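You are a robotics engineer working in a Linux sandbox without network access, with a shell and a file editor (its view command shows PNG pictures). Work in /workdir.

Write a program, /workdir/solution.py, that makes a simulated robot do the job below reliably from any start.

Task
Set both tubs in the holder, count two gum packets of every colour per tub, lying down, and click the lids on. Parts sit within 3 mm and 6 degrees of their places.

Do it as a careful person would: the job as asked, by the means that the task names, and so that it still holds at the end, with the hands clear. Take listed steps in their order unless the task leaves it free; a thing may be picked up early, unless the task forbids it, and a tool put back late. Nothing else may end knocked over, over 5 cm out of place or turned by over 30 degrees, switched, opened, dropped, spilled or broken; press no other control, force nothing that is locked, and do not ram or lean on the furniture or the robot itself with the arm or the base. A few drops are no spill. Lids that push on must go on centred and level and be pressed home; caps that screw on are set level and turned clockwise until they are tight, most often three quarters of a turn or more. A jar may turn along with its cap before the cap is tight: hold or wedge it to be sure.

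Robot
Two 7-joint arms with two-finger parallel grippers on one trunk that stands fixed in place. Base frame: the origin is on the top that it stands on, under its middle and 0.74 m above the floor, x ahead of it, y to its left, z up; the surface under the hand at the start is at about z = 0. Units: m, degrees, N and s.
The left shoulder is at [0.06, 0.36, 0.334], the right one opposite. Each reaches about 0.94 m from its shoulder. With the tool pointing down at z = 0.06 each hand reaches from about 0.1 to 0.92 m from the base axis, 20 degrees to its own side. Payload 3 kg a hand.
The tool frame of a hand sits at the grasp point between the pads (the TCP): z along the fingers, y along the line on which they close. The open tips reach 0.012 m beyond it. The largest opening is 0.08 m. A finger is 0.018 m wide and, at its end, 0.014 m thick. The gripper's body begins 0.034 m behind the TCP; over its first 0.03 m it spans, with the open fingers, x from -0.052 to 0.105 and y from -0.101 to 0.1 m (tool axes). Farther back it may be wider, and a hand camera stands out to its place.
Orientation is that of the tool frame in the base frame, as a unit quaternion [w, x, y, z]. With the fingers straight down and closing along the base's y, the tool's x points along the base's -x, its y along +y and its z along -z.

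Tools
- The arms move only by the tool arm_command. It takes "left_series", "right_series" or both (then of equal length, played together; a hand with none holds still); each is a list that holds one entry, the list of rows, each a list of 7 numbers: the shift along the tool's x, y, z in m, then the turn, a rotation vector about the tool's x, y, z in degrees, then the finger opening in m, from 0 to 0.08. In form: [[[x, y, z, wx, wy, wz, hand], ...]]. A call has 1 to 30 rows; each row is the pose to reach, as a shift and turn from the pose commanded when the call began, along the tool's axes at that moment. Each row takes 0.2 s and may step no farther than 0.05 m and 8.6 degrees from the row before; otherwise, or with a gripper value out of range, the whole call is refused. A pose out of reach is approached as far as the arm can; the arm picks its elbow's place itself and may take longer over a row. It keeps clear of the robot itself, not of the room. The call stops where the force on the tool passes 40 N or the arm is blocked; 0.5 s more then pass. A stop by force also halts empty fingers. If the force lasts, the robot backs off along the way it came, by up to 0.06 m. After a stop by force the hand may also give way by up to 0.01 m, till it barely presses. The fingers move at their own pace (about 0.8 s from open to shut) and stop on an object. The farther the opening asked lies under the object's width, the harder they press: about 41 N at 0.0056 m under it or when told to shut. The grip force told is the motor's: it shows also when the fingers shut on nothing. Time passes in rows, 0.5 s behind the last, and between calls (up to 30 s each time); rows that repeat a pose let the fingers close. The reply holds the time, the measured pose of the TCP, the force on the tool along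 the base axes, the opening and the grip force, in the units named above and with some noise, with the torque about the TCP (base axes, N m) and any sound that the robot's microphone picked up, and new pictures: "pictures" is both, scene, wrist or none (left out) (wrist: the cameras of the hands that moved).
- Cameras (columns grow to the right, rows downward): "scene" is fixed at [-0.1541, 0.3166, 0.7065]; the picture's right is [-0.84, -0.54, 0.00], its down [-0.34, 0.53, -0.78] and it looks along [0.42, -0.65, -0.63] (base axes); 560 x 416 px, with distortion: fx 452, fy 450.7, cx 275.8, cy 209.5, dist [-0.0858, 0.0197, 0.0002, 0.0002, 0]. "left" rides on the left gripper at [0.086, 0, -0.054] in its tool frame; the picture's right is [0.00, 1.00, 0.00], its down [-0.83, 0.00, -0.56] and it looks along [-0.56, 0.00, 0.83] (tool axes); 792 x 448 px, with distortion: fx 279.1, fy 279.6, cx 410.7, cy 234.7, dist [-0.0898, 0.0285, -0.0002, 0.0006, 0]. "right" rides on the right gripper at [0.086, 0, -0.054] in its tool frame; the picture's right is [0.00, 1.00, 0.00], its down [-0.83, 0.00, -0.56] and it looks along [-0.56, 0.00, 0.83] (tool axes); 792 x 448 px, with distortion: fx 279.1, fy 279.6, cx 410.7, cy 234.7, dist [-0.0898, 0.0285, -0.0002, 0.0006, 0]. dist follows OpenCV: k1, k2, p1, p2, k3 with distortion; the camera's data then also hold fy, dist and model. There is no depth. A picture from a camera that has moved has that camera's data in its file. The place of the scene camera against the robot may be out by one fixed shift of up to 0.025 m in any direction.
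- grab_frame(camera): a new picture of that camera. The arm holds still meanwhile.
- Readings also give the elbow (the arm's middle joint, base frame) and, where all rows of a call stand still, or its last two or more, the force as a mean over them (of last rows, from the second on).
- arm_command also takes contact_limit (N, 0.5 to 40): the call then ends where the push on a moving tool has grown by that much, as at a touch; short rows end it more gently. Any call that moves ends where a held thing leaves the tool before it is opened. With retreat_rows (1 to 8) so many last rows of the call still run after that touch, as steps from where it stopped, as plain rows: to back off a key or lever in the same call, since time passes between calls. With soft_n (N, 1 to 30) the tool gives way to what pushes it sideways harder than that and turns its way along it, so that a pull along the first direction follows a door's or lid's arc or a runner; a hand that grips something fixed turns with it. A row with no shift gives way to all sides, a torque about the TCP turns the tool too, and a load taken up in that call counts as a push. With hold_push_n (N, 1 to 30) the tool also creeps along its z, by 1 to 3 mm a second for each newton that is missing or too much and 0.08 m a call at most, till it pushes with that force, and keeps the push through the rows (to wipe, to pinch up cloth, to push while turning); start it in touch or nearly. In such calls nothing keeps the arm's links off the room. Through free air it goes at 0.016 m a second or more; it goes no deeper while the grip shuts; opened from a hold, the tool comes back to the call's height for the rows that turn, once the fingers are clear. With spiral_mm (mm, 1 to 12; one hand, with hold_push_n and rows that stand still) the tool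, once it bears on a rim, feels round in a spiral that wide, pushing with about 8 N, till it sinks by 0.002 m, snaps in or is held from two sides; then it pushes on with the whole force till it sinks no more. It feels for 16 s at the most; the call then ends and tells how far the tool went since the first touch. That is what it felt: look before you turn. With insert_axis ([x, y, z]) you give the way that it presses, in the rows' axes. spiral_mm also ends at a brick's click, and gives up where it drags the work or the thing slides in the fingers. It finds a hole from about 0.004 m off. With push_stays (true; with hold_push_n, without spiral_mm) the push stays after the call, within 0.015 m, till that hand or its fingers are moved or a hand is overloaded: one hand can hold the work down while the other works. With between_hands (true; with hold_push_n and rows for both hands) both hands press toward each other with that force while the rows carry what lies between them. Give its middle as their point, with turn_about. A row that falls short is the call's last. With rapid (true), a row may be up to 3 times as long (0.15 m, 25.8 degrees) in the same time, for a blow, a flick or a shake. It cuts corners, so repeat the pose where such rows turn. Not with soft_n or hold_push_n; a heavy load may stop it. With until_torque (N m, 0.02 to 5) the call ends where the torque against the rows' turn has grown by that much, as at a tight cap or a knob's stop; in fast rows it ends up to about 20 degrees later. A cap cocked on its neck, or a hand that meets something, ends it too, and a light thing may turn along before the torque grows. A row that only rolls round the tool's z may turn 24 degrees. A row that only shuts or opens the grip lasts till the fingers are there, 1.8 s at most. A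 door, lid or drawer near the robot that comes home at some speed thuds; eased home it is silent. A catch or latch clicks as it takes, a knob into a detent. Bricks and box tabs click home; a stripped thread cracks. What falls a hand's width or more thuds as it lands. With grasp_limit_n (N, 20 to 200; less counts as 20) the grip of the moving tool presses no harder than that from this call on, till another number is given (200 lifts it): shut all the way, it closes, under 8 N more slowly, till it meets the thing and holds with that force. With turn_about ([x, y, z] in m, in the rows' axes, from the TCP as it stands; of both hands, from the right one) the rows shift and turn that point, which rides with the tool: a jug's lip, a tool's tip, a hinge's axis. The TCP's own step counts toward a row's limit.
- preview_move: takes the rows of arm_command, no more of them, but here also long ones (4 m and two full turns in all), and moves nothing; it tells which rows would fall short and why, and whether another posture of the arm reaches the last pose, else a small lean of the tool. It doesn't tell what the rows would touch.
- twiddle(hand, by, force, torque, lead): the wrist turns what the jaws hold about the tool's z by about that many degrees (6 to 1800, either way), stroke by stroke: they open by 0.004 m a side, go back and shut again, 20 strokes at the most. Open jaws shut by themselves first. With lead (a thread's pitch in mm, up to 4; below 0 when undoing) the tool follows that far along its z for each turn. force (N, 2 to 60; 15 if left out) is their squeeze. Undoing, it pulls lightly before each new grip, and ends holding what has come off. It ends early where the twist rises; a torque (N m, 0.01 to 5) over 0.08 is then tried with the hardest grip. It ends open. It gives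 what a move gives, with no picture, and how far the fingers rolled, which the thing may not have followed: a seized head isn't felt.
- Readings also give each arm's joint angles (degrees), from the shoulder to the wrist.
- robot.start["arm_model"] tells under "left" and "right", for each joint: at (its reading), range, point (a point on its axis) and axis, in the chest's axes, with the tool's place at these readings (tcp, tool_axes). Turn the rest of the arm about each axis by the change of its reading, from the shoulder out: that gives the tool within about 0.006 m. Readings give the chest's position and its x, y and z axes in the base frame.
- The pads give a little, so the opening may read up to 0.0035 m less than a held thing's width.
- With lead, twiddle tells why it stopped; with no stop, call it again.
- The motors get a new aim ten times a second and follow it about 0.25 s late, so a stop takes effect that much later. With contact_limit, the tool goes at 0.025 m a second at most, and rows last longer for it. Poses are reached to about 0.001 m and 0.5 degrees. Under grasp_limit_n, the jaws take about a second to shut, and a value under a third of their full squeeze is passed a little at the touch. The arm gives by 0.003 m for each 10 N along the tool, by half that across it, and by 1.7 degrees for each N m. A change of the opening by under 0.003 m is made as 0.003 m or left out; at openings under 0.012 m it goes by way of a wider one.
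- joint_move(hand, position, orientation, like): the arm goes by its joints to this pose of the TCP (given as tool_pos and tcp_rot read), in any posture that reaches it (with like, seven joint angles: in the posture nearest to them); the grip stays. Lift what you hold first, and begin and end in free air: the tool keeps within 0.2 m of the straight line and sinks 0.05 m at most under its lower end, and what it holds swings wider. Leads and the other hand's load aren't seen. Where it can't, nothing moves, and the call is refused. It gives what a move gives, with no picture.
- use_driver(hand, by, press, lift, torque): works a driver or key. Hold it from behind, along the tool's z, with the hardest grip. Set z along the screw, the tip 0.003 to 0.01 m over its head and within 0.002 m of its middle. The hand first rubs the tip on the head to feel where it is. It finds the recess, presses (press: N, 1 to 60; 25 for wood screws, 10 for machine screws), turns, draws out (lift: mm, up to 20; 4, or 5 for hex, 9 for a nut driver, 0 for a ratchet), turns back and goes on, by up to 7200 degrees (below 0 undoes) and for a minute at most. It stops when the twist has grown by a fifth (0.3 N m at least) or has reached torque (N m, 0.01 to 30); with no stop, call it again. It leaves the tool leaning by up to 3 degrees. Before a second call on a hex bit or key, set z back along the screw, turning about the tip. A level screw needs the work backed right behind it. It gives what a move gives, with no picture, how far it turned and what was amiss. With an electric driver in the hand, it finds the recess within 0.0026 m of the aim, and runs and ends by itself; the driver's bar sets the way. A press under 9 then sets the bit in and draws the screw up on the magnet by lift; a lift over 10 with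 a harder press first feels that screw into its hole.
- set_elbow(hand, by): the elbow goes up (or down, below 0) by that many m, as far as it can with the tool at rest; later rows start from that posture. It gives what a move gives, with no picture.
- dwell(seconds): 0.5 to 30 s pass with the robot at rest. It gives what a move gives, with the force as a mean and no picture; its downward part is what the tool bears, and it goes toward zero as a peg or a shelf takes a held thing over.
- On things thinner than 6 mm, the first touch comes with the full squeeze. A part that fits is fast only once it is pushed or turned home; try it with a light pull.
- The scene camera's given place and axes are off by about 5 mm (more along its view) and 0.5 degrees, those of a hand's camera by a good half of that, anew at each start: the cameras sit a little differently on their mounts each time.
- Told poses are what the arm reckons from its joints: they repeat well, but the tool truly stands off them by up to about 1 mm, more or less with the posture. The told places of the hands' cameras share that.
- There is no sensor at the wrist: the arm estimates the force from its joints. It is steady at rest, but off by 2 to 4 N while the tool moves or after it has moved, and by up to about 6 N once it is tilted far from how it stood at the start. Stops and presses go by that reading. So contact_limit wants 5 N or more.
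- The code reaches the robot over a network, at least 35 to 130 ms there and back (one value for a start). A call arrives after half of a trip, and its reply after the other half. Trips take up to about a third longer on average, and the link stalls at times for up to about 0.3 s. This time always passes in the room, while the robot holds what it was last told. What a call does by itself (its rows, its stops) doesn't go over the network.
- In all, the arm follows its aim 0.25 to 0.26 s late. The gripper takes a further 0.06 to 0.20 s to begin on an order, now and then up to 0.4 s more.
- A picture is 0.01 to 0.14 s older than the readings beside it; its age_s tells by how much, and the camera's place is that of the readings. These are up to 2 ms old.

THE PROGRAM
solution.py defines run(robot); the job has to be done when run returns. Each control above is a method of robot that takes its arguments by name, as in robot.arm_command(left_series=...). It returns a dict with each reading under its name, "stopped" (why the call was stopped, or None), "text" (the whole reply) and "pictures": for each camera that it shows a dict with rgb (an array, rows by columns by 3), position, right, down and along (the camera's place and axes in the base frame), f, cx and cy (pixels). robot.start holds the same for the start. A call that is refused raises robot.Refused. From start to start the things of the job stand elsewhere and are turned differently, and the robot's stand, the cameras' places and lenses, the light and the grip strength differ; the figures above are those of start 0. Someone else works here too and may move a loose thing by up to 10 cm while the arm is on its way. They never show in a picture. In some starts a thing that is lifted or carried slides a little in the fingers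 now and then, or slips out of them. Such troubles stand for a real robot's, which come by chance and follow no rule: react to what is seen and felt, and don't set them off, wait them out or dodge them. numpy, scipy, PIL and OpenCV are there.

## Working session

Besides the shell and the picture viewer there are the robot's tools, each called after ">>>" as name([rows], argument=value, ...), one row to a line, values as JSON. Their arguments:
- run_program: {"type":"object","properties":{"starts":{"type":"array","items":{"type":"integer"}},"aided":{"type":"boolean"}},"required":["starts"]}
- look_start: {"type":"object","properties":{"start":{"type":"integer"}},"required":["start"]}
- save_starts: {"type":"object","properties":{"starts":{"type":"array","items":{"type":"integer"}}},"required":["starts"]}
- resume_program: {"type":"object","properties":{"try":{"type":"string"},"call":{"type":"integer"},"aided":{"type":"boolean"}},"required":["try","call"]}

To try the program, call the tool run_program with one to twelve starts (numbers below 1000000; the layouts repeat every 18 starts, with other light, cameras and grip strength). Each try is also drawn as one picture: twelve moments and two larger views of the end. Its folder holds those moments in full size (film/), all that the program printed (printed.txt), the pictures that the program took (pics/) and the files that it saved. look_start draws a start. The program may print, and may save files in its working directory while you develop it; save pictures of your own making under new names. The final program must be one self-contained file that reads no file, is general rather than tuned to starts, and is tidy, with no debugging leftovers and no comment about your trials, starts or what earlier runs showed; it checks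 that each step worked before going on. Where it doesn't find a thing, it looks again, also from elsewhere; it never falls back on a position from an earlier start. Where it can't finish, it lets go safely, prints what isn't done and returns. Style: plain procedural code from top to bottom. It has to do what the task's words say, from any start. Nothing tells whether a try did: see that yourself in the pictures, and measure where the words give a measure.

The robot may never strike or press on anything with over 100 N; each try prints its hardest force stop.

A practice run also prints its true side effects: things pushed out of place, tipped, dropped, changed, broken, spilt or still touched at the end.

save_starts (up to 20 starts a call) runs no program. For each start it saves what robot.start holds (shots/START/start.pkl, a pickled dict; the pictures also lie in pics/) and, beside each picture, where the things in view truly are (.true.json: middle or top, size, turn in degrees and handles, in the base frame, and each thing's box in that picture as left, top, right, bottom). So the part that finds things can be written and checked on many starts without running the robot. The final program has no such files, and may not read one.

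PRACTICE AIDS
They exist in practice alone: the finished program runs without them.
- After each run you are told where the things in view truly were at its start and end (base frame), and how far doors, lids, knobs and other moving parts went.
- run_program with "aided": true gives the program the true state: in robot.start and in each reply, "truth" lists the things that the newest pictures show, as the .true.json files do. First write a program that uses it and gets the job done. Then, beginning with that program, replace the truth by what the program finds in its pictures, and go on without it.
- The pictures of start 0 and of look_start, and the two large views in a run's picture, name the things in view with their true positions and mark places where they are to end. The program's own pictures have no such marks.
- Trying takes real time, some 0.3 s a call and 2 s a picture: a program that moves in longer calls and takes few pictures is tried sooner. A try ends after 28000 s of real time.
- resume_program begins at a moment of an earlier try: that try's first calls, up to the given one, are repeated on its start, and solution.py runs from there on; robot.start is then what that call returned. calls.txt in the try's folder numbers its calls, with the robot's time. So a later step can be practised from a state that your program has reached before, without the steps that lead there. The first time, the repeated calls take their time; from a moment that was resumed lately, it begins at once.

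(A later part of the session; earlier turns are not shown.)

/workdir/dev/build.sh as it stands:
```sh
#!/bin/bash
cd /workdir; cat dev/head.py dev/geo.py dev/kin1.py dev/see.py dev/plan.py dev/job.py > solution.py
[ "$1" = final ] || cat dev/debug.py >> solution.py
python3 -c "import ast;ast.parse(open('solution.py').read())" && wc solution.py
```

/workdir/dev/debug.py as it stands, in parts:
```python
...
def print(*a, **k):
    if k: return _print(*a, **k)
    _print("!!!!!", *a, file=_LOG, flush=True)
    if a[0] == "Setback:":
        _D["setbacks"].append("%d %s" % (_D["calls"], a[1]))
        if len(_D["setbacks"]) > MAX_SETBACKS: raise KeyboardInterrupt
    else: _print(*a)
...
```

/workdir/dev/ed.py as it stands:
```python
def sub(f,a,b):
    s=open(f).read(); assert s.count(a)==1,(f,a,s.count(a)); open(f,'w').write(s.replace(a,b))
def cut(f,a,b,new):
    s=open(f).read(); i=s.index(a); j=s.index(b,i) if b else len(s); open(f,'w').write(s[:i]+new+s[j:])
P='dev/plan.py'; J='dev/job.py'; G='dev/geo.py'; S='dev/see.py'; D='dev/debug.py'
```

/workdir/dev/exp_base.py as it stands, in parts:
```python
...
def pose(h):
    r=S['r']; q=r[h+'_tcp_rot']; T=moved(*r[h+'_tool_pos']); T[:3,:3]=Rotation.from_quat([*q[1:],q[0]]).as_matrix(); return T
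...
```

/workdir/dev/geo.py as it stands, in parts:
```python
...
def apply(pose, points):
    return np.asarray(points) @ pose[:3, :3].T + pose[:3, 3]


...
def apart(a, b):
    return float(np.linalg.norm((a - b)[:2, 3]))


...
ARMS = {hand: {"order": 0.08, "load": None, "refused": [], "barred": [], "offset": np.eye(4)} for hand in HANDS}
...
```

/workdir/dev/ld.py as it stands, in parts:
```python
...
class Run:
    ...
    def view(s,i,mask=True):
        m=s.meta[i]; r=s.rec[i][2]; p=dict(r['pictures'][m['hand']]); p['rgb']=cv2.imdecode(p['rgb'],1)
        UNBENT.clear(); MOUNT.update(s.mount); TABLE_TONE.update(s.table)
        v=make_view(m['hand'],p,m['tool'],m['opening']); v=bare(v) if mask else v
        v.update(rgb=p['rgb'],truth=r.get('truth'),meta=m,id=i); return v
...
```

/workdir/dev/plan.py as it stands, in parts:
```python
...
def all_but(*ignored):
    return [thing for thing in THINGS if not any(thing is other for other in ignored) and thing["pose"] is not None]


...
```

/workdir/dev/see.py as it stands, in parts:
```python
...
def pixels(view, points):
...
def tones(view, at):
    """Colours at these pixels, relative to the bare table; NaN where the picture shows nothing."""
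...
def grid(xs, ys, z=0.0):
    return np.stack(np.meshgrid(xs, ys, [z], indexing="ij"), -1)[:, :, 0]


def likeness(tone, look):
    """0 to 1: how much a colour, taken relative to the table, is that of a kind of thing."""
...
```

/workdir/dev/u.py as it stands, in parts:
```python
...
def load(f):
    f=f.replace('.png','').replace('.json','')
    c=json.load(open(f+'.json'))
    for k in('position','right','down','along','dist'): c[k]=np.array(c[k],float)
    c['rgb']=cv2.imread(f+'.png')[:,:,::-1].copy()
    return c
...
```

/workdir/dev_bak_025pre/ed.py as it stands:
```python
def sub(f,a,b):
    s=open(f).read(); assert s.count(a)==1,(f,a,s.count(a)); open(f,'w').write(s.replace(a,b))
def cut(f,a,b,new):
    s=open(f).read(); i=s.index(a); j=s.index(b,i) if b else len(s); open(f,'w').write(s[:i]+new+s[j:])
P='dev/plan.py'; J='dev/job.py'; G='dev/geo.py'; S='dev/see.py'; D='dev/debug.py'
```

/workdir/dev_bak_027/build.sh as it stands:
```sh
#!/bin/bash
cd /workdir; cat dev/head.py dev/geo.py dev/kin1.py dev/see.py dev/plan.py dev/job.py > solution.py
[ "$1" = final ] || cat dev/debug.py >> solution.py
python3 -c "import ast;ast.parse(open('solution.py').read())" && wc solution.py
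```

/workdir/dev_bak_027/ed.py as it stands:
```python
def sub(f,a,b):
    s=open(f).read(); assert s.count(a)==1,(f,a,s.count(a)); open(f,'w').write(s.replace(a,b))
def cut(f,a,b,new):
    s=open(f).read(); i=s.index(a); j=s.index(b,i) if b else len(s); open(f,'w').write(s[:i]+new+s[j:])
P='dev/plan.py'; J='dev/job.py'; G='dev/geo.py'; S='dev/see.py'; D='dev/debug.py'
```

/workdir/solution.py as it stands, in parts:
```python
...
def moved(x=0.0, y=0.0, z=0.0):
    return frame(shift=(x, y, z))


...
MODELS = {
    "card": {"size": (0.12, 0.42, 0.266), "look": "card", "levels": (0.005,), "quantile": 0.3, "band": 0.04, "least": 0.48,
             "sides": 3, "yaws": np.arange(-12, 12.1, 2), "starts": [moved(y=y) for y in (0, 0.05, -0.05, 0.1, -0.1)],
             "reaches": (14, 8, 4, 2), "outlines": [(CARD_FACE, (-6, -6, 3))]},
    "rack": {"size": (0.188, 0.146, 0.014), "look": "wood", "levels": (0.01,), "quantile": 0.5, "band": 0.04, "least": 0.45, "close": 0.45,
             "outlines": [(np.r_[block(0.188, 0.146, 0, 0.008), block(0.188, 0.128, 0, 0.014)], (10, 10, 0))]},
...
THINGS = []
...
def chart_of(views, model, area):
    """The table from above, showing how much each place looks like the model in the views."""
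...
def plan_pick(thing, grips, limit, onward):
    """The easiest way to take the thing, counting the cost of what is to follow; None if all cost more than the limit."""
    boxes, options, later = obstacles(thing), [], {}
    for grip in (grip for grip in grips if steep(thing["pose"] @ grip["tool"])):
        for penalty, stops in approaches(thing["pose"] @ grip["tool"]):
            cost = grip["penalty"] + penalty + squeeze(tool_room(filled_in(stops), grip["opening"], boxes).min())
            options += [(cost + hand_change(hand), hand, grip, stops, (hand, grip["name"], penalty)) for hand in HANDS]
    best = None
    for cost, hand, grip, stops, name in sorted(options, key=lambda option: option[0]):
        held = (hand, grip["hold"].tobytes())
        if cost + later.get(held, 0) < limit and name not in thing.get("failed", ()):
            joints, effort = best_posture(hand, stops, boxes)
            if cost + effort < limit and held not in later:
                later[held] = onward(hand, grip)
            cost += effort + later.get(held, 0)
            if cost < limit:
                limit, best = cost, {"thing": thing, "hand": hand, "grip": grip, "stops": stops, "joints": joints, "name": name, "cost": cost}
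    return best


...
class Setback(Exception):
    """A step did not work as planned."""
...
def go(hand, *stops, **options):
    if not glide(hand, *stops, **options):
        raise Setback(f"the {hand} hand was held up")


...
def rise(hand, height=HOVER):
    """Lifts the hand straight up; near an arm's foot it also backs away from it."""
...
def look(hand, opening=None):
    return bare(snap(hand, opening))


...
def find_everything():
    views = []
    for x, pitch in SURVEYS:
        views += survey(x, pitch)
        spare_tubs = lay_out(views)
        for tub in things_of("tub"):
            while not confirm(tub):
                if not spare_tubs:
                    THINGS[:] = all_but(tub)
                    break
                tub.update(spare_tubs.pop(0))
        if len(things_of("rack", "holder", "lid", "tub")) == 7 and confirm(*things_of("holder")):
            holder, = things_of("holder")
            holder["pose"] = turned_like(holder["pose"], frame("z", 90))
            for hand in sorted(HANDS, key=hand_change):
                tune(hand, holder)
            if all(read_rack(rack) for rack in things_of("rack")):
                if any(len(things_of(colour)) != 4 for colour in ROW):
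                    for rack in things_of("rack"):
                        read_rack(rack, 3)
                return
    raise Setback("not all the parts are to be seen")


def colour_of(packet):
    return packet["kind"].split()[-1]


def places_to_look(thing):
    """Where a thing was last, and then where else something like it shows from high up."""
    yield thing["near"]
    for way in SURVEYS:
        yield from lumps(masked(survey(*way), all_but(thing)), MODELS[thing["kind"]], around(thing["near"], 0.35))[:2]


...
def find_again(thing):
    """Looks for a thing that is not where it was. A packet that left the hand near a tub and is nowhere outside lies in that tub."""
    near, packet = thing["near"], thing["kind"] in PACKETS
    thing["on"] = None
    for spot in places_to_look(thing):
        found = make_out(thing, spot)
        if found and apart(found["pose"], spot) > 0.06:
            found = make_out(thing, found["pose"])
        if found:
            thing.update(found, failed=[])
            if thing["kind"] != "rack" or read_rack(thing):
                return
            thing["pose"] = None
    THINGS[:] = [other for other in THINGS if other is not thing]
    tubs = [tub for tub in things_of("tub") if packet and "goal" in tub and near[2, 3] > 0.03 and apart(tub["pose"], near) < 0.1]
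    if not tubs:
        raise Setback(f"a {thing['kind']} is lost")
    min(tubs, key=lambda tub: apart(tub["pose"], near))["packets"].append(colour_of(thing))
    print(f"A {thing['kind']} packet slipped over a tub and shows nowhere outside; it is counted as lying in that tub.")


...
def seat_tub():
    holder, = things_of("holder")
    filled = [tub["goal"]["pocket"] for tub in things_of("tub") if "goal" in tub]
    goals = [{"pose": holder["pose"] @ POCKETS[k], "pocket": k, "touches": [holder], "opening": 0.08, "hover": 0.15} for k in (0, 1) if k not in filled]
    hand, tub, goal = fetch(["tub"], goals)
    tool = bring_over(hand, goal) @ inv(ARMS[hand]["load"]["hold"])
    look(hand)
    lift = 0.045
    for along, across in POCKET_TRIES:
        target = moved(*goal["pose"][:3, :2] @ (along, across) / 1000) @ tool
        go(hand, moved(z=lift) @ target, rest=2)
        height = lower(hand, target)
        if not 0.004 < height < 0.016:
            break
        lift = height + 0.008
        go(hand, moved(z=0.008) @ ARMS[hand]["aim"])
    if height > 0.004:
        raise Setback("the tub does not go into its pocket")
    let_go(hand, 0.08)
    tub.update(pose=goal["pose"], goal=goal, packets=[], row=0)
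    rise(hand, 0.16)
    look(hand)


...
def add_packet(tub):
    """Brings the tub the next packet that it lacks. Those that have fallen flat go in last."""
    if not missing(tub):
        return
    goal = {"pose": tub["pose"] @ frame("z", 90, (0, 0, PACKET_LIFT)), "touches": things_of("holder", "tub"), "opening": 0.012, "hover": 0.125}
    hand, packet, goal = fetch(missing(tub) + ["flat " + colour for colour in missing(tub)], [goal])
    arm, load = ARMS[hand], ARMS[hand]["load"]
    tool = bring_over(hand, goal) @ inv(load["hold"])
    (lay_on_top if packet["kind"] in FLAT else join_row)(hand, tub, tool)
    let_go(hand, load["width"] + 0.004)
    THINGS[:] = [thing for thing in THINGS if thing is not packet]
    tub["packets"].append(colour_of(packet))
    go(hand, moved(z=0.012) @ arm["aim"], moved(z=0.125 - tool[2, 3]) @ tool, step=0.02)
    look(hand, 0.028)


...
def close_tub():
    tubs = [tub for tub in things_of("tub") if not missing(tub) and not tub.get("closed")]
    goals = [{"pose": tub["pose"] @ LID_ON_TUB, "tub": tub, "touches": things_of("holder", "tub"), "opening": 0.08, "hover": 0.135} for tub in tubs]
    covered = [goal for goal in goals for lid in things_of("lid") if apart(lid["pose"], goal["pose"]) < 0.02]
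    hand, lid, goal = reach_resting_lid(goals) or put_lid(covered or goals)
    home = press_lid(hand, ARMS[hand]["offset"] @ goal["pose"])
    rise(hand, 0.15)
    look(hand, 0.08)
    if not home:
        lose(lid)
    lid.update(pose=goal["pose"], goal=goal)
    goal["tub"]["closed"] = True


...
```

```bash
cd /workdir; sed -n 176,279p dev/see.py; sed -n 305,364p dev/see.py
```

```text
        return np.concatenate([misses(m, holder) * m["weight"] for m in edges] + [misses(m, m["view"]["tool"]) * m["weight"] for m in pads]
                              + [change / (2.5, 2.5, 2.5, 0.2, 0.2, 0.2, 30, 30, 20)])

    for reach in (14, 8, 4, 2):
        edges = [match_outline(without(bare(view), others), posed(change), shape, np.array(cue), reach) for view in views]
        pads = pad_matches(views[:2], 3)
        change = least_squares(errors, change, loss="cauchy", f_scale=max(reach / 4, 0.7)).x
    return posed(change)


# ---------------------------------------------------------------- searching the table

def grid(xs, ys, z=0.0):
    return np.stack(np.meshgrid(xs, ys, [z], indexing="ij"), -1)[:, :, 0]


def likeness(tone, look):
    """0 to 1: how much a colour, taken relative to the table, is that of a kind of thing."""
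    red, yellow, light = np.moveaxis(tone, -1, 0)
    value = {
        "wood": lambda: 4 * abs(red) + 4 * yellow.clip(0) + 2 * (-yellow - 0.15).clip(0),
        "clear": lambda: np.minimum(np.minimum(-20 * red - 5 * yellow, 4 + 15 * np.minimum(red, yellow)), 3 + 4 * light),
        "card": lambda: np.maximum(-7 * (red + yellow), 6 * abs(red) - 0.3),
        "red": lambda: np.minimum(2 * red - 0.5, 2 - 3 * abs(yellow)),
        "green": lambda: -2.5 * red - 0.4,
        "orange": lambda: 2.5 * yellow - 0.7,
        "purple": lambda: np.minimum(-2.5 * yellow - 0.4, 5 * red),
        "white": lambda: np.minimum(np.minimum(-7 * yellow, 1.5 - 5 * abs(red + 0.04)), 1.2 + 3 * light),
        "odd": lambda: np.maximum(np.maximum(5 * red + 2 * yellow.clip(0), -3 * red), -2 * light - 1.0),
    }[look]()
    return value.clip(0, 1)


def against_surround(layer, step, window):
    """Takes the slowly changing colour of the light out of a chart of the table."""
    skip = max(int(window / 9 / step), 1)
    coarse = np.pad(layer[::skip, ::skip], ((4, 4), (4, 4), (0, 0)), constant_values=np.nan)
    around = np.lib.stride_tricks.sliding_window_view(coarse, (9, 9), (0, 1))
    usual = np.nan_to_num(quantile(np.moveaxis(around.reshape(*around.shape[:3], 81), -1, 0), 0.5))
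    return layer - cv2.resize(usual.clip((-0.15, -0.2, -0.8), (0.15, 0.2, 0.8)), layer.shape[1::-1])


def quantile(layers, share):
    """That quantile of the layers that hold a value, place by place."""
    rank = (np.maximum(np.isfinite(layers).sum(0) - 1, 0) * share).astype(int)
    return np.take_along_axis(np.sort(layers, 0), rank[None], 0)[0]


def chart_of(views, model, area):
    """The table from above, showing how much each place looks like the model in the views."""
    step = min(min(model["size"][:2]) / 8, 0.003)
    xs, ys = np.arange(area[0], area[1], step), np.arange(area[2], area[3], step)
    layers = [tones(view, pixels(view, grid(xs, ys, z))) for view in views for z in model["levels"]]
    if "window" in model:
        layers = [against_surround(layer, step, model["window"]) for layer in layers]
    chart = quantile(likeness(np.array(layers), model["look"]), model["quantile"])
    return np.nan_to_num(chart).astype(np.float32), xs, ys, step


def search(views, model, area):
    """Poses at which a rectangle of the model's size and look stands out from the table, the best first."""
    chart, xs, ys, step = chart_of(views, model, area)
    half, band = np.array(model["size"][:2]) / 2, model["band"]
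    span = int((np.hypot(*half) + 0.012) / step) + 1
    offsets = grid(*[np.arange(-span, span + 1) * step] * 2)
    yaws, scores = model.get("yaws", np.arange(-90, 90, 7.5)), []
    for yaw in yaws:
        local = apply(frame("z", -yaw), offsets)[..., :2]
        sides = []
        for axis, sign in ((0, -1), (1, 1), (1, -1), (0, 1))[:model.get("sides", 4)]:
            out = sign * local[..., axis] - half[axis]
            beside = abs(local[..., 1 - axis]) < half[1 - axis]
            inner, outer = beside & (out < 0) & (out > -band), beside & (out > 0.002) & (out < 0.012)
            sides.append(cv2.filter2D(chart, -1, (inner / inner.sum() - outer / outer.sum()).astype(np.float32)))
        scores.append(np.mean(sides, 0) if "sides" in model else 0.6 * np.mean(sides, 0) + 0.4 * np.min(sides, 0))
    best, turn = np.max(scores, 0), np.argmax(scores, 0)
    found = []
    while len(found) < 8 and best.max() > 0.12:
        i, j = np.unravel_index(best.argmax(), best.shape)
        found.append((frame("z", yaws[turn[i, j]], (xs[i], ys[j], 0)), float(best[i, j])))
        best[np.hypot(*np.meshgrid(xs - xs[i], ys - ys[j], indexing="ij")) < max(half[1], 0.015)] = 0
    return found


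def nearest(views, pose, count=3):
    return sorted(views, key=lambda view: norm(view["eye"][:3, 3] - pose[:3, 3]))[:count]


def find(views, kind, area):
    """All things of a kind that the views show standing on the table, the surest first."""
    model, found = MODELS[kind], []
    for guess, score in search(views, model, area):
        fits = [fit_outline(nearest(views, guess), guess @ start, model["outlines"], reaches=model.get("reaches", (8, 4, 2)))
                for start in model.get("starts", [frame()])]
        pose, support = max(fits, key=lambda fit: fit[1])
        found.append({"kind": kind, "pose": pose, "sure": (support + score) / 2})
    kept = []
    for thing in sorted(found, key=lambda thing: -thing["sure"]):
        if thing["sure"] > model["least"] and all(apart(thing["pose"], other["pose"]) > max(model["size"][1] * 0.8, 0.015) for other in kept):
            kept.append(thing)
    return kept


def lumps(views, model, area):
    centre = moved(*outline[0][0].mean(0))
    fits = sorted((fit_outline(views, middle @ turn @ inv(centre), outline, ANY_WAY, (20, 10, 4)) for turn in ATTITUDES), key=lambda fit: -fit[1])
    pose, support = max((fit_outline(views, pose, outline, ANY_WAY) for pose, _ in fits[:4]), key=lambda fit: fit[1])
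    pose = max((pose, pose @ centre @ frame("x", 180) @ inv(centre)), key=lambda pose: top_shown(views, kind, pose))
    if support < MODELS[kind]["loose"] or kind in PACKETS and tipped(pose):
        return None
    thing = {"kind": kind, "pose": pose, "sure": support}
    if lies_flat(thing):
        settle(thing)
    elif kind in PACKETS:
        thing["pose"] = levelled(pose @ centre, max((pose @ centre)[2, 3] - centre[2, 3], 0))
    return thing


def solid(thing):
    """The corners of the room that a thing takes up."""
    if thing["kind"] == "card":
        return apply(thing["pose"], np.r_[CARD_FACE, CARD_FOOT])
    length, width, height = MODELS[thing["kind"]]["size"]
    body = block(length, width, 0, 0.029 if thing["kind"] == "rack" else height)
    return apply(thing["pose"], np.r_[body, block(*2 * HOLDER_TABS[:2], 0, 0.004)] if thing["kind"] == "holder" else body)


def measure_table(views, wall):
    """Finds where the table ends on the right, and notes what lies beyond its edges."""
    chart, _, ys, _ = chart_of(views, MODELS["floor"], (0.12, wall - 0.02, WORK_AREA[2], 0))
    end = ys[np.argmin(np.median(gaussian_filter(chart, 2, order=(0, 1)), 0))]
    TABLE["area"] = (WORK_AREA[0], wall, end, corners(SIDE_WALL)[:, 1].min())
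    TABLE["beyond"] = [block(1.2, 0.8, 0, 0) + (0.3, end - 0.397, 0), block(0.8, 2.8, 0, 0) + (wall + 0.397, 0, 0)]


def clutter(views):
    """Tall boxes round whatever else stands on the table."""
    chart, xs, ys, step = chart_of(views, MODELS["clutter"], (0.1,) + TABLE["area"][1:])
    covered = cv2.morphologyEx((chart > 0.5).astype(np.uint8), cv2.MORPH_OPEN, np.ones((5, 5), np.uint8))
    boxes = []
    for contour in cv2.findContours(covered, cv2.RETR_EXTERNAL, cv2.CHAIN_APPROX_SIMPLE)[0]:
        (x, y), size, yaw = cv2.minAreaRect(np.c_[xs[contour[:, 0, 1]], ys[contour[:, 0, 0]]].astype(np.float32))
        boxes.append((frame("z", yaw, (x, y, CLUTTER_HEIGHT / 2)), np.r_[np.array(size) / 2 + 0.008, CLUTTER_HEIGHT / 2]))
    return boxes


def colour_at(views, pose):
    """The colour of the packet that stands at this pose, or None."""
    points = apply(pose, [(x, 0, z) for x in np.linspace(-0.014, 0.014, 8) for z in (0.013, 0.018)])
    seen = np.concatenate([tones(view, pixels(view, points)) for view in views])
    seen = seen[np.isfinite(seen[:, 0])]
    shares = {colour: likeness(seen, colour).sum() / max(len(seen), 6) for colour in ROW}
    best = max(shares, key=shares.get)
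    return best if shares[best] > 0.3 else None


def clear_entry(view, pose, guess):
    """The place along a tub (mm), as near to the guess as may be, where a packet clears those that are in it."""
    along = np.arange(-12, 12.1, 0.5)
    seen = np.nan_to_num(tones(view, pixels(view, apply(pose, grid((guess + along) / 1000, np.arange(-0.012, 0.0121, 0.002), 0.015)))))
    taken = np.median(norm(seen - np.median(seen[abs(along) <= 1.5], 0), axis=2), 1) > 0.2
    low, high = max(along[taken & (along < -1.5)], default=-12), min(along[taken & (along > 1.5)], default=12)
    middle = (low + high) / 2
    return np.clip(guess + np.clip(0, min(low + 6, middle), max(high - 6, middle)), -8, 8)
```

```bash
cd /workdir; cat > dev/t74.py <<'E'
exec(open('/workdir/dev/ld.py').read())
out=[]
for d in sorted(sum((glob.glob('/workdir/runs/%s*'%p) for p in sys.argv[1:]),[])):
    try: R=Run(d.split('/')[-1])
    except Exception as e: continue
    for i,m in R.meta.items():
        if 'add_packet' in m['who'][:2] and 'come_down' not in m['who'] and 'join_row' not in m['who'] and not m['load'] and 'find_again' not in m['who'] and 'shift' not in m['who']:
            tubs=[t for t in m['things'] if t['kind']=='tub' and t['pose'] is not None and apart(t['pose'],m['tool'])<0.03]
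            if not tubs: continue
            ARMS[m['hand']].pop('camera',None)
            v=R.view(i); T=tubs[0]['pose']
            seen=tones(v,pixels(v,apply(T,grid(np.arange(-0.037,0.0371,0.001),np.arange(-0.02,0.0201,0.002),0.02))))
            out.append(dict(run=d[-12:],i=i,h=m['hand'],tub=round(T[1,3],2),packets=list(tubs[0]['packets']),seen=seen.astype(np.float32),T=T,tool=m['tool']))
pickle.dump(out,open('/workdir/v/after.pkl','wb')); print(len(out))
E
OMP_NUM_THREADS=1 python3 dev/t74.py 025 026 028
cat > dev/t75.py <<'E'
exec(open('/workdir/dev/ld.py').read())
A=pickle.load(open('/workdir/v/after.pkl','rb'))
from collections import defaultdict
S=defaultdict(list)
for a in A:
    for c in ('green','orange','purple','white'):
        L=likeness(np.nan_to_num(a['seen']),c); amt=L.mean(1).sum()
        S[c,a['packets'].count(c),c==a['packets'][-1]].append(amt)
for k in sorted(S): print(k,len(S[k]),np.percentile(S[k],[0,2,10,50,90,98,100]).round(1))
print(np.percentile([np.isnan(a['seen'][...,0]).mean() for a in A],[0,50,90,100]))
E
python3 dev/t75.py
```

```text
464
('green', 1, True) 58 [5.  5.1 5.2 5.6 6.2 6.3 6.3]
('green', 2, False) 348 [ 0.6  5.9  9.6 10.7 12.  12.6 24.4]
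('green', 2, True) 58 [ 7.3 10.5 11.  11.6 13.2 13.6 22.4]
('orange', 0, False) 116 [0. 0. 0. 0. 0. 0. 0.]
('orange', 1, False) 174 [ 0.   1.   1.8  3.2  4.8  6.7 11.8]
('orange', 1, True) 58 [ 1.7  1.8  2.9  3.4  4.8  8.1 12.3]
('orange', 2, False) 58 [ 3.8  4.   5.2  7.2  9.8 10.7 19.4]
('orange', 2, True) 58 [ 2.7  3.6  5.   6.8 10.  10.5 11.3]
('purple', 0, False) 290 [0. 0. 0. 0. 0. 0. 0.]
('purple', 1, False) 58 [ 1.5  2.2  4.8  5.5  6.   6.8 13. ]
('purple', 1, True) 58 [ 4.8  4.9  5.1  5.5  6.6  8.8 16.8]
('purple', 2, True) 58 [ 5.4  8.3 10.1 11.1 13.1 13.7 19.6]
('white', 0, False) 174 [ 0.5  2.7  5.8 14.8 23.7 31.1 33.3]
('white', 1, True) 58 [ 5.8  6.6  8.9 15.  25.9 30.5 33.1]
('white', 2, False) 174 [ 3.1  7.   8.7 11.6 18.1 23.2 25.9]
('white', 2, True) 58 [ 9.6 11.  12.1 17.8 25.6 31.9 33.1]
[0. 0. 0. 0.]
```

```bash
cd /workdir; python3 - <<'E'
exec(open('dev/ed.py').read())
sub(S,'''def clear_entry(view''','''def shows_in_tub(view, pose, colour):
    """Whether something of this colour lies in the tub that stands at this pose."""
    seen = tones(view, pixels(view, apply(pose, grid(np.arange(-0.037, 0.0371, 0.001), np.arange(-0.02, 0.0201, 0.002), 0.02))))
    return likeness(np.nan_to_num(seen), colour).mean() > 0.01


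def clear_entry(view''')
sub(J,'''    THINGS[:] = [thing for thing in THINGS if thing is not packet]
    tub["packets"].append(colour_of(packet))
    go(hand, moved(z=0.012) @ arm["aim"], moved(z=0.125 - tool[2, 3]) @ tool, step=0.02)
    look(hand, 0.028)
''','''    packet["near"] = arm["tool"]
    go(hand, moved(z=0.012) @ arm["aim"], moved(z=0.125 - tool[2, 3]) @ tool, step=0.02)
    if not shows_in_tub(look(hand, 0.028), arm["offset"] @ tub["pose"], colour_of(packet)):
        raise Setback("the packet does not show in the tub")
    forget(packet)
    tub["packets"].append(colour_of(packet))
''')
sub(J,'''    THINGS[:] = [other for other in THINGS if other is not thing]
''','''    forget(thing)
''')
sub(J,'''def places_to_look(thing):''','''def forget(thing):
    THINGS[:] = [other for other in THINGS if other is not thing]


def places_to_look(thing):''')
sub(J,'''                    THINGS[:] = all_but(tub)
''','''                    forget(tub)
''')
sub(J,'''["load"]["hold"])
    look(hand)
    lift = 0.045''','''["load"]["hold"])
    lift = 0.045''')
sub(J,'''    rise(hand, 0.16)
    look(hand)
''','''    rise(hand, 0.16)
''')
sub(J,'''    rise(hand, 0.15)
    look(hand, 0.08)
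''','''    rise(hand, 0.15)
''')
E
sed -n 125,204p dev/plan.py
cat > dev/unused.py <<'E'
import ast,re,collections
src=open('/workdir/solution.py').read(); t=ast.parse(src)
names=collections.Counter(n.id for n in ast.walk(t) if isinstance(n,ast.Name) and isinstance(n.ctx,ast.Load))
for n in t.body:
    if isinstance(n,(ast.FunctionDef,ast.ClassDef)) and not names[n.name]: print('unused def',n.name)
    if isinstance(n,ast.Assign):
        for x in ast.walk(n.targets[0]):
            if isinstance(x,ast.Name) and not names[x.id]: print('unused const',x.id)
    if isinstance(n,(ast.Import,ast.ImportFrom)):
        for a in n.names:
            if not names[a.asname or a.name]: print('unused import',a.name)
for f in ast.walk(t):
    if isinstance(f,ast.FunctionDef):
        L={n.id for n in ast.walk(f) if isinstance(n,ast.Name) and isinstance(n.ctx,ast.Load)}
        St={n.id for n in ast.walk(f) if isinstance(n,ast.Name) and isinstance(n.ctx,ast.Store)}|{a.arg for a in f.args.args}
        u=St-L-{'_'}
        if u: print('unused local',f.name,u)
keys=collections.Counter(n.value for n in ast.walk(t) if isinstance(n,ast.Constant) and isinstance(n.value,str) and re.fullmatch('[a-z_]+',n.value))
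kw=collections.Counter(k.arg for n in ast.walk(t) if isinstance(n,ast.Call) for k in n.keywords)
print('once',[k for k,c in keys.items() if c+kw[k]==1])
import builtins
defined={n.name for n in ast.walk(t) if isinstance(n,(ast.FunctionDef,ast.ClassDef))}|{n.id for n in ast.walk(t) if isinstance(n,ast.Name) and isinstance(n.ctx,ast.Store)}|{a.arg for n in ast.walk(t) if isinstance(n,ast.arguments) for a in n.args+[x for x in (n.vararg,n.kwarg) if x]}|{a.asname or a.name for n in ast.walk(t) if isinstance(n,(ast.Import,ast.ImportFrom)) for a in n.names}|{n.name for n in ast.walk(t) if isinstance(n,ast.ExceptHandler)}
print('undefined',[n for n in names if n not in defined and not hasattr(builtins,n)])
print('longest',sorted((len(l) for l in src.splitlines()),reverse=True)[:12], sum(len(l)>140 for l in src.splitlines()))
E
dev/build.sh final; python3 dev/unused.py
```

```text
    if len(options) == 0:
        return None, np.inf
    costs = strain(hand, options) + squeeze(arm_room(hand, options, boxes))
    for _ in range(3):
        joints, worst = options[np.argmin(costs)], costs.min()
        costs[abs(options - joints).max(1) < 25] = np.inf
        for tool in tools[-2::-1]:
            if np.isfinite(worst):
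                joints, cost = next_posture(hand, tool, joints, boxes)
                worst = max(worst, cost)
        if np.isfinite(worst):
            return joints, float(worst)
    return None, np.inf


def stopovers(hand, start, goal):
    """Postures that may serve on the way: drawn in and raised, or near the ends with the elbow anywhere."""
    found = [np.array([[swing, lift, 0, bend, 0, 180 - lift - bend, roll]]) for swing in range(-105, 91, 15)
             for lift, bend in ((-15, 135), (-15, 110), (5, 135)) for roll in (start[6], (start[6] + goal[6]) / 2, goal[6])]
    for tool in link_frames(hand, np.array([start, (start + goal) / 2, goal]))[-1]:
        for x, z in ((0, 0.07), (0, 0.16), (0.07, 0.05), (0.12, 0.12), (-0.08, 0.1)):
            options = postures(hand, moved(x, 0, z) @ tool)
            costs = strain(hand, options)
            while len(costs) and costs.min() < 12:
                found.append(options[[np.argmin(costs)]])
                costs[abs(options - found[-1]).max(1) < 25] = np.inf
    return np.concatenate(found)


def plan_route(hand, goal):
    """Postures that lead to the goal's in clear straight moves of the joints, or None."""
    arm, boxes = ARMS[hand], obstacles()
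    ends = np.array([arm["joints"], goal])
    upright = min(0.82 if arm["load"] else 0.45, *(-link_frames(hand, ends)[-1][:, 2, 2] - 0.04))

    def along(a, b):
        return np.linspace(a, b, int(abs(b - a).max() / 3) + 3)

    def room(joints):
        tools = link_frames(hand, joints)[-1]
        return np.minimum.reduce([tool_room(tools, max(arm["opening"], 0), boxes, arm["load"]), tools[:, 2, 3] - 0.09,
                                  arm_room(hand, joints, boxes, ARMS[OTHER[hand]]["joints"]), -tools[:, 2, 2] - upright])

    def hops(a, b):
        places = link_frames(hand, along(a, b))[-1][:, :3, 3]
        stray = norm(places - np.linspace(places[0], places[-1], len(places)), axis=1).max()
        if stray < 0.13 and places[:, 2].min() > min(places[0, 2], places[-1, 2]) - 0.03:
            return [np.array([a, b])]
        return hops(a, (a + b) / 2) + hops((a + b) / 2, b)

    def clear(a, b):
        joints = along(a, b)
        needed = np.min(end_rooms - 0.002 + abs(joints[:, None] - ends).max(2) * 0.0003, 1).clip(None, 0.02)
        return (all((room(joints[part]) > needed[part]).all() for part in (slice(1, None, 5), slice(None)))
                and all(abs(move - refused).max() > 15 for move in hops(a, b) for refused in arm["refused"]))

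    end_rooms = room(ends)
    if clear(*ends):
        return [move[1] for move in hops(*ends)]
    vias = stopovers(hand, *ends)
    nodes = np.r_[ends, vias[(room(vias) > 0.02) & np.isfinite(strain(hand, vias))]]
    lengths = norm(nodes[:, None] - nodes, axis=2) + 60
    order, came_from = [(0, 0, 0, 0)], {}
    for _ in range(2500):
        while order and order[0][2] in came_from:
            heapq.heappop(order)
        if not order:
            break
        _, length, node, before = heapq.heappop(order)
        if node == 0 or clear(nodes[before], nodes[node]):
            came_from[node] = before
            for other in set(range(len(nodes))) - set(came_from):
                further = length + lengths[node, other]
                heapq.heappush(order, (further + 1.5 * lengths[other, 1] * (other != 1), further, other, node))
        if 1 in came_from:
            route, node = [], 1
            while node:
                route, node = [move[1] for move in hops(nodes[came_from[node]], nodes[node])] + route, came_from[node]
            return route
    return None
 1819 11622 89898 solution.py
unused def run
unused local clutter {'step'}
once ['constant', 'snap', 'blocked', 'wrist', 'ignore', 'nan', '_tcp_rot', 'heard', 'camera', 'f', 'fy', 'cx', 'cy', 'text', 'stops', '_tool_pos', '_opening', '_ft_force', 'rgb', '_series', 'down', 'along']
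undefined ['rest']
longest [153, 152, 152, 152, 151, 151, 148, 147, 147, 146, 144, 144] 23
```

```bash
cd /workdir; python3 - <<'E'
exec(open('dev/ed.py').read())
sub(P,'"grip": grip, "stops": stops, "joints"','"grip": grip, "joints"')
sub(S,'''    chart, xs, ys, step = chart_of(views, MODELS["clutter"]''','''    chart, xs, ys, _ = chart_of(views, MODELS["clutter"]''')
E
cat dev/rows2.py; for b in 017 018 019 020 021 023 024 025 026 028; do f=$(ls -d runs/${b}_* | head -1); echo "## $b"; grep -h "^STROKES\|^RELEASES\|^SWING" $f/solution.py; grep -h "side = \|aside(side" $f/solution.py | cut -c1-150; python3 dev/rows2.py "$b*" | cut -c1-120; done 2>&1 | tail -120
```

```text
exec(open('/workdir/dev/ld.py').read())
"""rows2.py glob: for each release, the new state of the tub if it isn't a clean row"""
for d in sorted(glob.glob('/workdir/runs/'+sys.argv[1])):
    R=Run(d.split('/')[-1]); out=[]; bad=set()
    for i,m in R.meta.items():
        if m['who'][1]=='add_packet' and not m['load']:
            tr=R.rec[i][2].get('truth') or []
            tubs=[t for t in tr if t['name'].endswith('tub') and apart(moved(*t['centre']),m['tool'])<0.03]
            if not tubs: continue
            c=np.array(tubs[0]['centre']); P=sorted([((np.array(t['centre'])-c)*1000).tolist()+[t['tilt']] for t in tr if 'packet' in t['name'] and norm(np.array(t['centre'])[:2]-c[:2])<0.04],key=lambda p:-p[1])
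            ok=all(abs(p[3]-90)<4 and p[2]<-16 for p in P) and tubs[0]['tilt']<2
            key=round(c[1]*10)
            if not ok and (key not in bad or len(sys.argv)>2):
                bad.add(key); print(d[-3:],i,m['hand'][0],'tub tilt',tubs[0]['tilt'],' '.join('%.0f%s'%(p[1],'' if abs(p[3]-90)<3 and p[2]<-16 else '(t%d z%.0f)'%(p[3],p[2]+41-12.5)) for p in P))
## 017
STROKES = ((6.3, 6.8), (-4.4, 6.8), (-4.4, 6.8), (-4.4, 6.8, -6.8), (4.4, -6.8), (4.4, -6.8), (4.4, -6.8, 6), (-4.4,))
            beside = abs(local[..., 1 - axis]) < half[1 - axis]
        side = np.clip((arm["aim"] - tool)[:3, 3] @ tub["pose"][:3, 0] * 1000, -6, 6)
        glide(hand, aside(side, 0, 6) @ tool, step=0.004, rest=1)
## 018
STROKES = ((5.5,), (-5.5, 8.3), (-5.5, 8.3), (-5.5, 8.3, -8.3), (5.5, -8.3), (5.5, -8.3), (5.5, -8.3, 5.3), (-5.5,))
SWING = 0.35
            beside = abs(local[..., 1 - axis]) < half[1 - axis]
        side = np.clip(difference(middle, arm["aim"] @ inv(tool) @ middle)[0], -5.3, 5.3)
        glide(hand, aside(side) @ tool, aside(side, 0, -2.5) @ tool, step=0.003, rest=1, contact_limit=12)
145 242 r tub tilt 10 33(t100 z16) 18(t157 z12) 3(t19 z8) -13(t100 z8) -20(t80 z6)
148 467 l tub tilt 0 32 24 16 0(t180 z4) -6(t90 z18) -16 -24 -32
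150 207 l tub tilt 10 35(t100 z16) 24(t100 z14) 3(t170 z4) -18(t66 z8)
150 537 l tub tilt 10 34(t80 z16) 25(t80 z14) 1(t170 z4) -29(t80 z4)
151 218 l tub tilt 11 35(t101 z17) 27(t101 z14) 18(t101 z14)
## 019
STROKES = ((5.5,), (-5.5, 8.3), (-5.5, 8.3), (-5.5, 8.3, -8.3), (5.5, -8.3), (5.5, -8.3), (5.5, -8.3, 5.3), (-5.5,))
SWING = 0.35
            beside = abs(local[..., 1 - axis]) < half[1 - axis]
        side = np.clip(difference(middle, arm["aim"] @ inv(tool) @ middle)[0], -5.3, 5.3)
        glide(hand, aside(side) @ tool, aside(side, 0, -2.5) @ tool, step=0.003, rest=1, contact_limit=12)
## 020
STROKES = ((5.5,), (-5.5, 8.3), (-5.5, 8.3), (-5.5, 8.3, -8.3), (5.5, -8.3), (5.5, -8.3), (5.5, -8.3, 5.3), (-5.5,))
SWING = 0.35
            beside = abs(local[..., 1 - axis]) < half[1 - axis]
        side = np.clip(difference(middle, arm["aim"] @ inv(tool) @ middle)[0], -5.3, 5.3)
        glide(hand, aside(side) @ tool, aside(side, 0, 2) @ tool, step=0.003, rest=1, contact_limit=12)
163 363 r tub tilt 0 32 24 16 2(t42 z20) -6(t138 z16) -11(t138 z9)
163 685 l tub tilt 0 31 23 9(t0 z24) -5 -15 -24 -32
164 700 l tub tilt 0 31 23 15 11(t0 z24) 1(t180 z32) -6 -17
165 193 r tub tilt 0 17(t180 z4)
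165 728 r tub tilt 0 31 23 15 5 -1(t180 z24) -16 -24 -32
167 205 r tub tilt 0 18 6(t87 z17) -12(t180 z4)
167 414 l tub tilt 0 22(t0 z4)
171 220 r tub tilt 0 2(t90 z26) -9(t0 z12) -13(t0 z4)
172 430 r tub tilt 0 20(t0 z4) -14(t180 z4)
176 211 l tub tilt 0 17 6 -20(t180 z4)
## 021
STROKES = ((5.5,), (-5.5, 8.3), (-5.5, 8.3), (-5.5, 8.3, -8.3), (5.5, -8.3), (5.5, -8.3), (5.5, -8.3, 5.3), (-5.5,))
SWING = 0.35
            beside = abs(local[..., 1 - axis]) < half[1 - axis]
        side = np.clip(difference(middle, arm["aim"] @ inv(tool) @ middle)[0], -5.3, 5.3)
        glide(hand, aside(side) @ tool, aside(side, 0, 2) @ tool, step=0.003, rest=1, contact_limit=12)
## 023
STROKES = ((5.5,), (-5.5, 8.3), (-5.5, 8.3), (-5.5, 8.3, -8.3), (5.5, -8.3), (5.5, -8.3), (5.5, -8.3, 5.3), (-5.5,))
SWING = 0.35
            beside = abs(local[..., 1 - axis]) < half[1 - axis]
        side = np.clip(difference(middle, arm["aim"] @ inv(tool) @ middle)[0], -5.3, 5.3)
        glide(hand, aside(side) @ tool, aside(side, 0, 2) @ tool, step=0.003, rest=1, contact_limit=12)
203 104 l tub tilt 0 24(t0 z4)
210 104 l tub tilt 0 15(t0 z4)
210 357 l tub tilt 0 16(t0 z4)
215 286 l tub tilt 0 20(t0 z4)
## 024
STROKES = ((3.5,), (-5.5, 8.3), (-5.5, 8.3), (-5.5, 8.3, -8.3), (5.5, -8.3), (5.5, -8.3), (5.5, -8.3, 5.3), (-5.5,))
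SWING = 0.35
            beside = abs(local[..., 1 - axis]) < half[1 - axis]
        side = np.clip(difference(middle, arm["aim"] @ inv(tool) @ middle)[0], -5.3, 5.3)
        glide(hand, aside(side) @ tool, aside(side, 0, 2 if tub["row"] else -2.5) @ tool, step=0.003, rest=1, contact_limit=12)
222 485 l tub tilt 0 32 24 16 -2(t90 z30) -6 -22
223 279 r tub tilt 0 -8(t180 z4)
225 131 l tub tilt 0 15 -6(t0 z4)
## 025
STROKES = ((3.5,), (-5.5, 8.3), (-5.5, 8.3), (-5.5, 8.3, -8.3), (5.5, -8.3), (5.5, -8.3), (5.5, -8.3, 5.3), (-5.5,))
SWING = 0.35
            beside = abs(local[..., 1 - axis]) < half[1 - axis]
        side = np.clip(difference(middle, arm["aim"] @ inv(tool) @ middle)[0], -5.3, 5.3)
        glide(hand, aside(side) @ tool, aside(side, 0, 2 if tub["row"] else -2.5) @ tool, step=0.003, rest=1, contact_limit=12)
237 361 l tub tilt 0 31 23 15 -22(t180 z4)
## 026
STROKES = ((3.5,), (-5.5, 8.3), (-5.5, 8.3), (-5.5, 8.3, -8.3), (5.5, -8.3), (5.5, -8.3), (5.5, -8.3, 5.3), (-5.5,))
RELEASES = (-3, 0, 0, -2.5, 0, 0, 2, 2)
SWING = 0.35
            beside = abs(local[..., 1 - axis]) < half[1 - axis]
        side = np.clip(difference(middle, arm["aim"] @ inv(tool) @ middle)[0], -5.3, 5.3)
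        glide(hand, aside(side) @ tool, aside(side, 0, RELEASES[tub["row"]]) @ tool, step=0.003, rest=1, contact_limit=12)
234 408 l tub tilt 10 35(t100 z17) 24(t80 z14) 9(t100 z12)
240 502 l tub tilt 0 32 24 15 2 -1(t90 z31) -17
243 216 r tub tilt 0 31 21 12 11(t180 z24)
244 447 l tub tilt 0 31 22 14 7(t154 z23) -7 -15
245 300 r tub tilt 0 31 23 13 -4(t90 z30)
246 184 r tub tilt 10 35(t100 z16) 26(t100 z14) -1(t170 z2)
247 345 l tub tilt 0 3 0(t90 z31)
258 187 l tub tilt 11 31(t101 z17) 23(t101 z14) 13(t101 z12)
260 253 l tub tilt 0 32 24 16 8(t153 z22) -7 -15
## 028
STROKES = ((3.5,), (-7, 8.3), (-7, 8.3), (-7, 8.3, -8.3), (5.5, -8.3), (5.5, -8.3), (5.5, -8.3, 5.3), (-5.5,))
RELEASES = (-2.5, 0, 0, 0, 0, 0, 2, 2)
SWING = 0.35
            beside = abs(local[..., 1 - axis]) < half[1 - axis]
        side = np.clip(difference(middle, arm["aim"] @ inv(tool) @ middle)[0], -5.3, 5.3)
        glide(hand, aside(side) @ tool, aside(side, 0, RELEASES[tub["row"]]) @ tool, step=0.003, rest=1, contact_limit=12)
294 148 r tub tilt 0 14 -6(t180 z4)
```

```bash
cd /workdir; ls runs | sed 's/_start/ /' | awk '{a[$1]=a[$1]" "$2} END{for(k in a) print k, a[k]}' | sort | tail -9; cat dev/t61.py | head -30
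```

```text
020  163 164 165 166 167 171 172 176
021  180 181 182 183 184 185 186 187 188 189 190 191
022  180 181 182 183 184 185 186 187 188 189 190 191
023  198 200 203 204 205 206 207 210 211 213 214 215
024  216 217 219 221 222 223 225 228 229 231 232 233
025  234 235 236 237 238 239 241 242 248 249 250 251
026  234 240 243 244 245 246 247 252 255 258 259 260
027  270 271 273 275 277 278 279 281 283 284 286 287
028  288 289 290 291 292 293 294 295 296 297 298 299
exec(open('/workdir/dev/ld.py').read())
def T_of(r,h):
    w,*v=r[h+'_tcp_rot']; T=moved(*r[h+'_tool_pos']); T[:3,:3]=Rotation.from_quat([*v,w]).as_matrix(); return T
out={}
for d in sorted(sum((glob.glob('/workdir/runs/%s*'%p) for p in sys.argv[1:]),[])):
    R=Run(d.split('/')[-1])
    for i,m in R.meta.items():
        if m['who'][1]=='add_packet' and not m['load']:
            tubs=[t for t in m['things'] if t['kind']=='tub' and t['pose'] is not None and apart(t['pose'],m['tool'])<0.03]
            n=len(tubs[0]['packets']); h=m['hand']; a,b=R.rec[i-3][2],R.rec[i-2][2]; T=inv(tubs[0]['pose'])@T_of(b,h)
            if T[2,3]>0.05: continue
            F=(np.array(b[h+'_ft_force'])-a[h+'_ft_force'])@tubs[0]['pose'][:3,0]
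            out.setdefault((d.split('/')[-1][:3],n),[]).append((round(b[h+'_opening']*1000,1),round(F,1)))
for k in sorted(out): a=np.array(out[k]); print(k,len(a),'open',np.sort(a[:,0])[:6],'F',np.sort(a[:,1])[[0,1,2,-3,-2,-1]])
```

```bash
cd /workdir; cat > dev/rows4.py <<'E'
exec(open('/workdir/dev/ld.py').read())
"""rows4.py glob: last seen state of each tub, if it isn't a clean row"""
n=0
for d in sorted(glob.glob('/workdir/runs/'+sys.argv[1])):
    R=Run(d.split('/')[-1]); last={}
    for i,m in R.meta.items():
        if m['who'][1]=='add_packet' and not m['load']:
            tr=R.rec[i][2].get('truth') or []
            tubs=[t for t in tr if t['name'].endswith('tub') and apart(moved(*t['centre']),m['tool'])<0.03]
            if not tubs: continue
            c=np.array(tubs[0]['centre']); P=sorted([((np.array(t['centre'])-c)*1000).tolist()+[t['tilt']] for t in tr if 'packet' in t['name'] and norm(np.array(t['centre'])[:2]-c[:2])<0.04],key=lambda p:-p[1])
            ok=all(abs(p[3]-90)<4 and p[2]<-16 for p in P) and tubs[0]['tilt']<2
            key=min(last,key=lambda k:abs(k-c[1])) if any(abs(k-c[1])<0.04 for k in last) else c[1]
            last[key]=(ok,d[-3:],i,tubs[0]['tilt'],' '.join('%.0f%s'%(p[1],'' if abs(p[3]-90)<3 and p[2]<-16 else '(t%d z%.0f)'%(p[3],p[2]+41-12.5)) for p in P))
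    n+=len(last)
    for v in last.values():
        if not v[0]: print(*v[1:])
print(n,'tubs')
E
for b in 024 025 026 028; do echo "## $b"; python3 dev/rows4.py "$b*"; done; dev/lg 026_start240 488 502 190 | grep -v "hop<"; dev/lg 026_start247 333 345 190 | grep -v "hop<"
```

```text
## 024
222 525 0 32 24 16 6 -7 -10(t90 z31) -23
223 476 0 31 23 8(t0 z4) 5(t90 z18) -10(t117 z16) -20(t180 z4) -29(t106 z18)
225 322 0 25(t0 z28) 25(t180 z4) 20(t180 z12) -1(t90 z18) -2(t0 z4) -11(t90 z18) -25(t0 z4)
20 tubs
## 025
237 478 0 32 24 16 0 -1(t90 z31) -9(t90 z31) -9 -25(t180 z4)
22 tubs
## 026
234 559 10 34(t100 z16) 26(t80 z14) 18(t100 z12) 7(t80 z10) -5(t100 z8) -13(t80 z8) -21(t100 z6)
240 540 0 32 24 15 3 0(t90 z31) -15(t0 z24) -17
243 313 0 32 24 16 8 6(t180 z24) -9 -25
245 377 0 32 24 16 1 -3(t90 z31) -15(t90 z31)
246 328 0 31 21 6(t180 z4) 2(t90 z18) -8(t96 z17) -16 -24
247 567 0 29(t90 z18) 25(t0 z4) 12(t37 z10) 12(t143 z20) 1(t90 z31) -11 -26(t180 z4)
258 332 0 28 20 5(t137 z17) 0(t180 z4) -8(t124 z18) -16(t124 z16) -27(t119 z18)
24 tubs
## 028
294 357 0 32 24 16 5(t66 z16) -12(t90 z17) -13(t180 z4) -21(t90 z18)
12 tubs
488 t911 feel_down<join_row l [0.3205, -0.2709, 0.0649] F [-1.7, 0.7, -0.4] op 0.007 [60, 45, 9, 92, -11, 46, 74]   
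489 t912 feel_down<join_row l [0.3205, -0.2717, 0.0599] F [-1.4, 1.2, 1.4] op 0.007 [60, 46, 9, 92, -11, 46, 74]  STOP r4 touch 
490 t913 feel_down<join_row l [0.3197, -0.27, 0.0649] F [-1.4, 1.1, -1.2] op 0.007 [60, 45, 9, 92, -10, 47, 74]   
491 t914 feel_down<join_row l [0.3202, -0.274, 0.0655] F [-1.3, 1.1, -0.8] op 0.007 [60, 45, 9, 93, -10, 44, 74]   
492 t915 feel_down<join_row l [0.3202, -0.2752, 0.0596] F [-0.9, -0.4, 1.3] op 0.007 [60, 46, 9, 92, -10, 43, 74]  STOP r4 touch 
493 t916 feel_down<join_row l [0.3199, -0.2742, 0.0647] F [-0.6, -0.2, -1.5] op 0.007 [60, 45, 9, 93, -10, 44, 74]   
494 t917 feel_down<join_row l [0.3202, -0.2762, 0.0648] F [-1.2, 0.6, -0.9] op 0.007 [60, 45, 9, 93, -10, 43, 74]   
495 t919 feel_down<join_row l [0.3201, -0.2766, 0.0596] F [-1.2, 0.8, 1.5] op 0.007 [60, 46, 9, 92, -10, 43, 74]  STOP r4 touch 
496 t919 feel_down<join_row l [0.3202, -0.2765, 0.0645] F [-1.5, 0.7, -1.2] op 0.007 [60, 45, 9, 93, -10, 43, 74]   
497 t920 feel_down<join_row l [0.3205, -0.2791, 0.0656] F [-1.6, 1.2, -0.8] op 0.007 [60, 45, 10, 93, -10, 42, 74]   
498 t922 feel_down<join_row l [0.3204, -0.2796, 0.06] F [-0.6, 1.4, 1.7] op 0.007 [60, 46, 9, 93, -10, 41, 74]  STOP r4 touch 
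499 t922 feel_down<join_row l [0.3202, -0.2784, 0.0654] F [-1.2, 0.9, -0.9] op 0.007 [60, 45, 10, 93, -10, 42, 74]   
500 t924 let_go<add_packet l [0.3202, -0.2785, 0.0653] F [-1.1, 1.3, -1.1] op 0.0118 [60, 45, 10, 93, -10, 42, 74]   
501 t925 add_packet<keep_trying l [0.3201, -0.2767, 0.1236] F [-0.9, 0.1, -0.2] op 0.0118 [59, 39, 10, 94, -9, 48, 73]   
502 t926 snap<add_packet l [0.3202, -0.2771, 0.1248] F [-1.2, 0.2, -0.1] op 0.0278 [59, 39, 10, 94, -9, 48, 73]   
     in tub [(-24, 0, 15, 0, 90), (-16, -2, 15, 0, 90), (-6, 0, 15, 0, 90), (5, -2, 15, 1, 90), (14, -2, 15, 0, 90), (24, -3, 15, 0, 90), (32, -2, 15, 0, 90)]
     in tub [(-18, -1, 15, 1, 90), (-2, -1, 36, 1, 90), (1, -2, 15, 3, 90), (14, -4, 15, 0, 90), (23, 0, 15, 0, 90), (31, 0, 15, 0, 90)]
===== add_packet
== come_down ('purple', '(0.2737 -0.6253 0.0085 y37.4)', ('right', (0.028, 0, 14, 0, 0.0, 0.0), 0), (8.4), 'None')
333 t694 feel_down<join_row l [0.3195, -0.1808, 0.0648] F [-0.1, -1.9, -0.1] op 0.0067 [49, 33, 15, 117, -14, 30, -106]   
334 t696 feel_down<join_row l [0.3195, -0.1795, 0.0652] F [-1.5, -1.0, -1.4] op 0.0067 [49, 33, 14, 117, -15, 30, -106]   
335 t697 feel_down<join_row l [0.3193, -0.1807, 0.0599] F [0.0, -0.6, 1.7] op 0.0067 [50, 34, 14, 116, -15, 30, -106]  STOP r4 touch 
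336 t698 feel_down<join_row l [0.3213, -0.1807, 0.0652] F [-1.0, -1.3, -1.0] op 0.0067 [49, 34, 15, 116, -15, 31, -106]   
337 t699 feel_down<join_row l [0.321, -0.1794, 0.0651] F [-0.9, -0.5, 0.1] op 0.0067 [49, 34, 15, 116, -15, 32, -106]   
338 t700 feel_down<join_row l [0.3212, -0.1799, 0.06] F [-0.2, -1.2, 3.3] op 0.0067 [49, 34, 14, 116, -15, 31, -106]  STOP r4 touch 
339 t701 feel_down<join_row l [0.3201, -0.1785, 0.0651] F [-0.3, -0.8, -0.4] op 0.0067 [49, 33, 15, 116, -15, 32, -106]   
340 t702 feel_down<join_row l [0.3202, -0.1771, 0.0654] F [-0.8, -1.3, 0.3] op 0.0067 [49, 33, 15, 116, -15, 32, -106]   
341 t703 feel_down<join_row l [0.3202, -0.1769, 0.0601] F [-0.6, -1.9, 1.9] op 0.0067 [49, 34, 15, 116, -16, 32, -106]  STOP r4 touch 
342 t704 feel_down<join_row l [0.321, -0.1771, 0.0654] F [-1.9, 0.8, -0.7] op 0.0067 [49, 34, 15, 116, -15, 33, -106]   
343 t705 let_go<add_packet l [0.3208, -0.1773, 0.0653] F [-0.5, 0.1, -1.9] op 0.0118 [49, 34, 15, 116, -15, 33, -106]   
344 t707 add_packet<keep_trying l [0.3209, -0.1771, 0.1245] F [1.1, -0.5, -0.9] op 0.0118 [46, 26, 18, 117, -13, 39, -108]   
345 t708 snap<add_packet l [0.321, -0.1772, 0.1243] F [1.1, -0.4, -0.7] op 0.0278 [46, 26, 18, 117, -13, 39, -108]   
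     in tub [(-22, 0, 15, 0, 90), (-14, 1, 15, 0, 90), (-4, -1, 15, 0, 90), (8, -2, 15, 0, 90), (16, -1, 15, 0, 90), (24, -1, 15, 0, 90), (32, 0, 15, 0, 90)]
     in tub [(1, -4, 36, 0, 90), (4, -4, 15, 4, 90)]
===== add_packet
== come_down ('orange', '(0.3368 -0.4196 0.0085 y161.5)', ('right', (0.028, 180, 14, 0, 0.0, 0.0), 0), (6.5), 'None')
```

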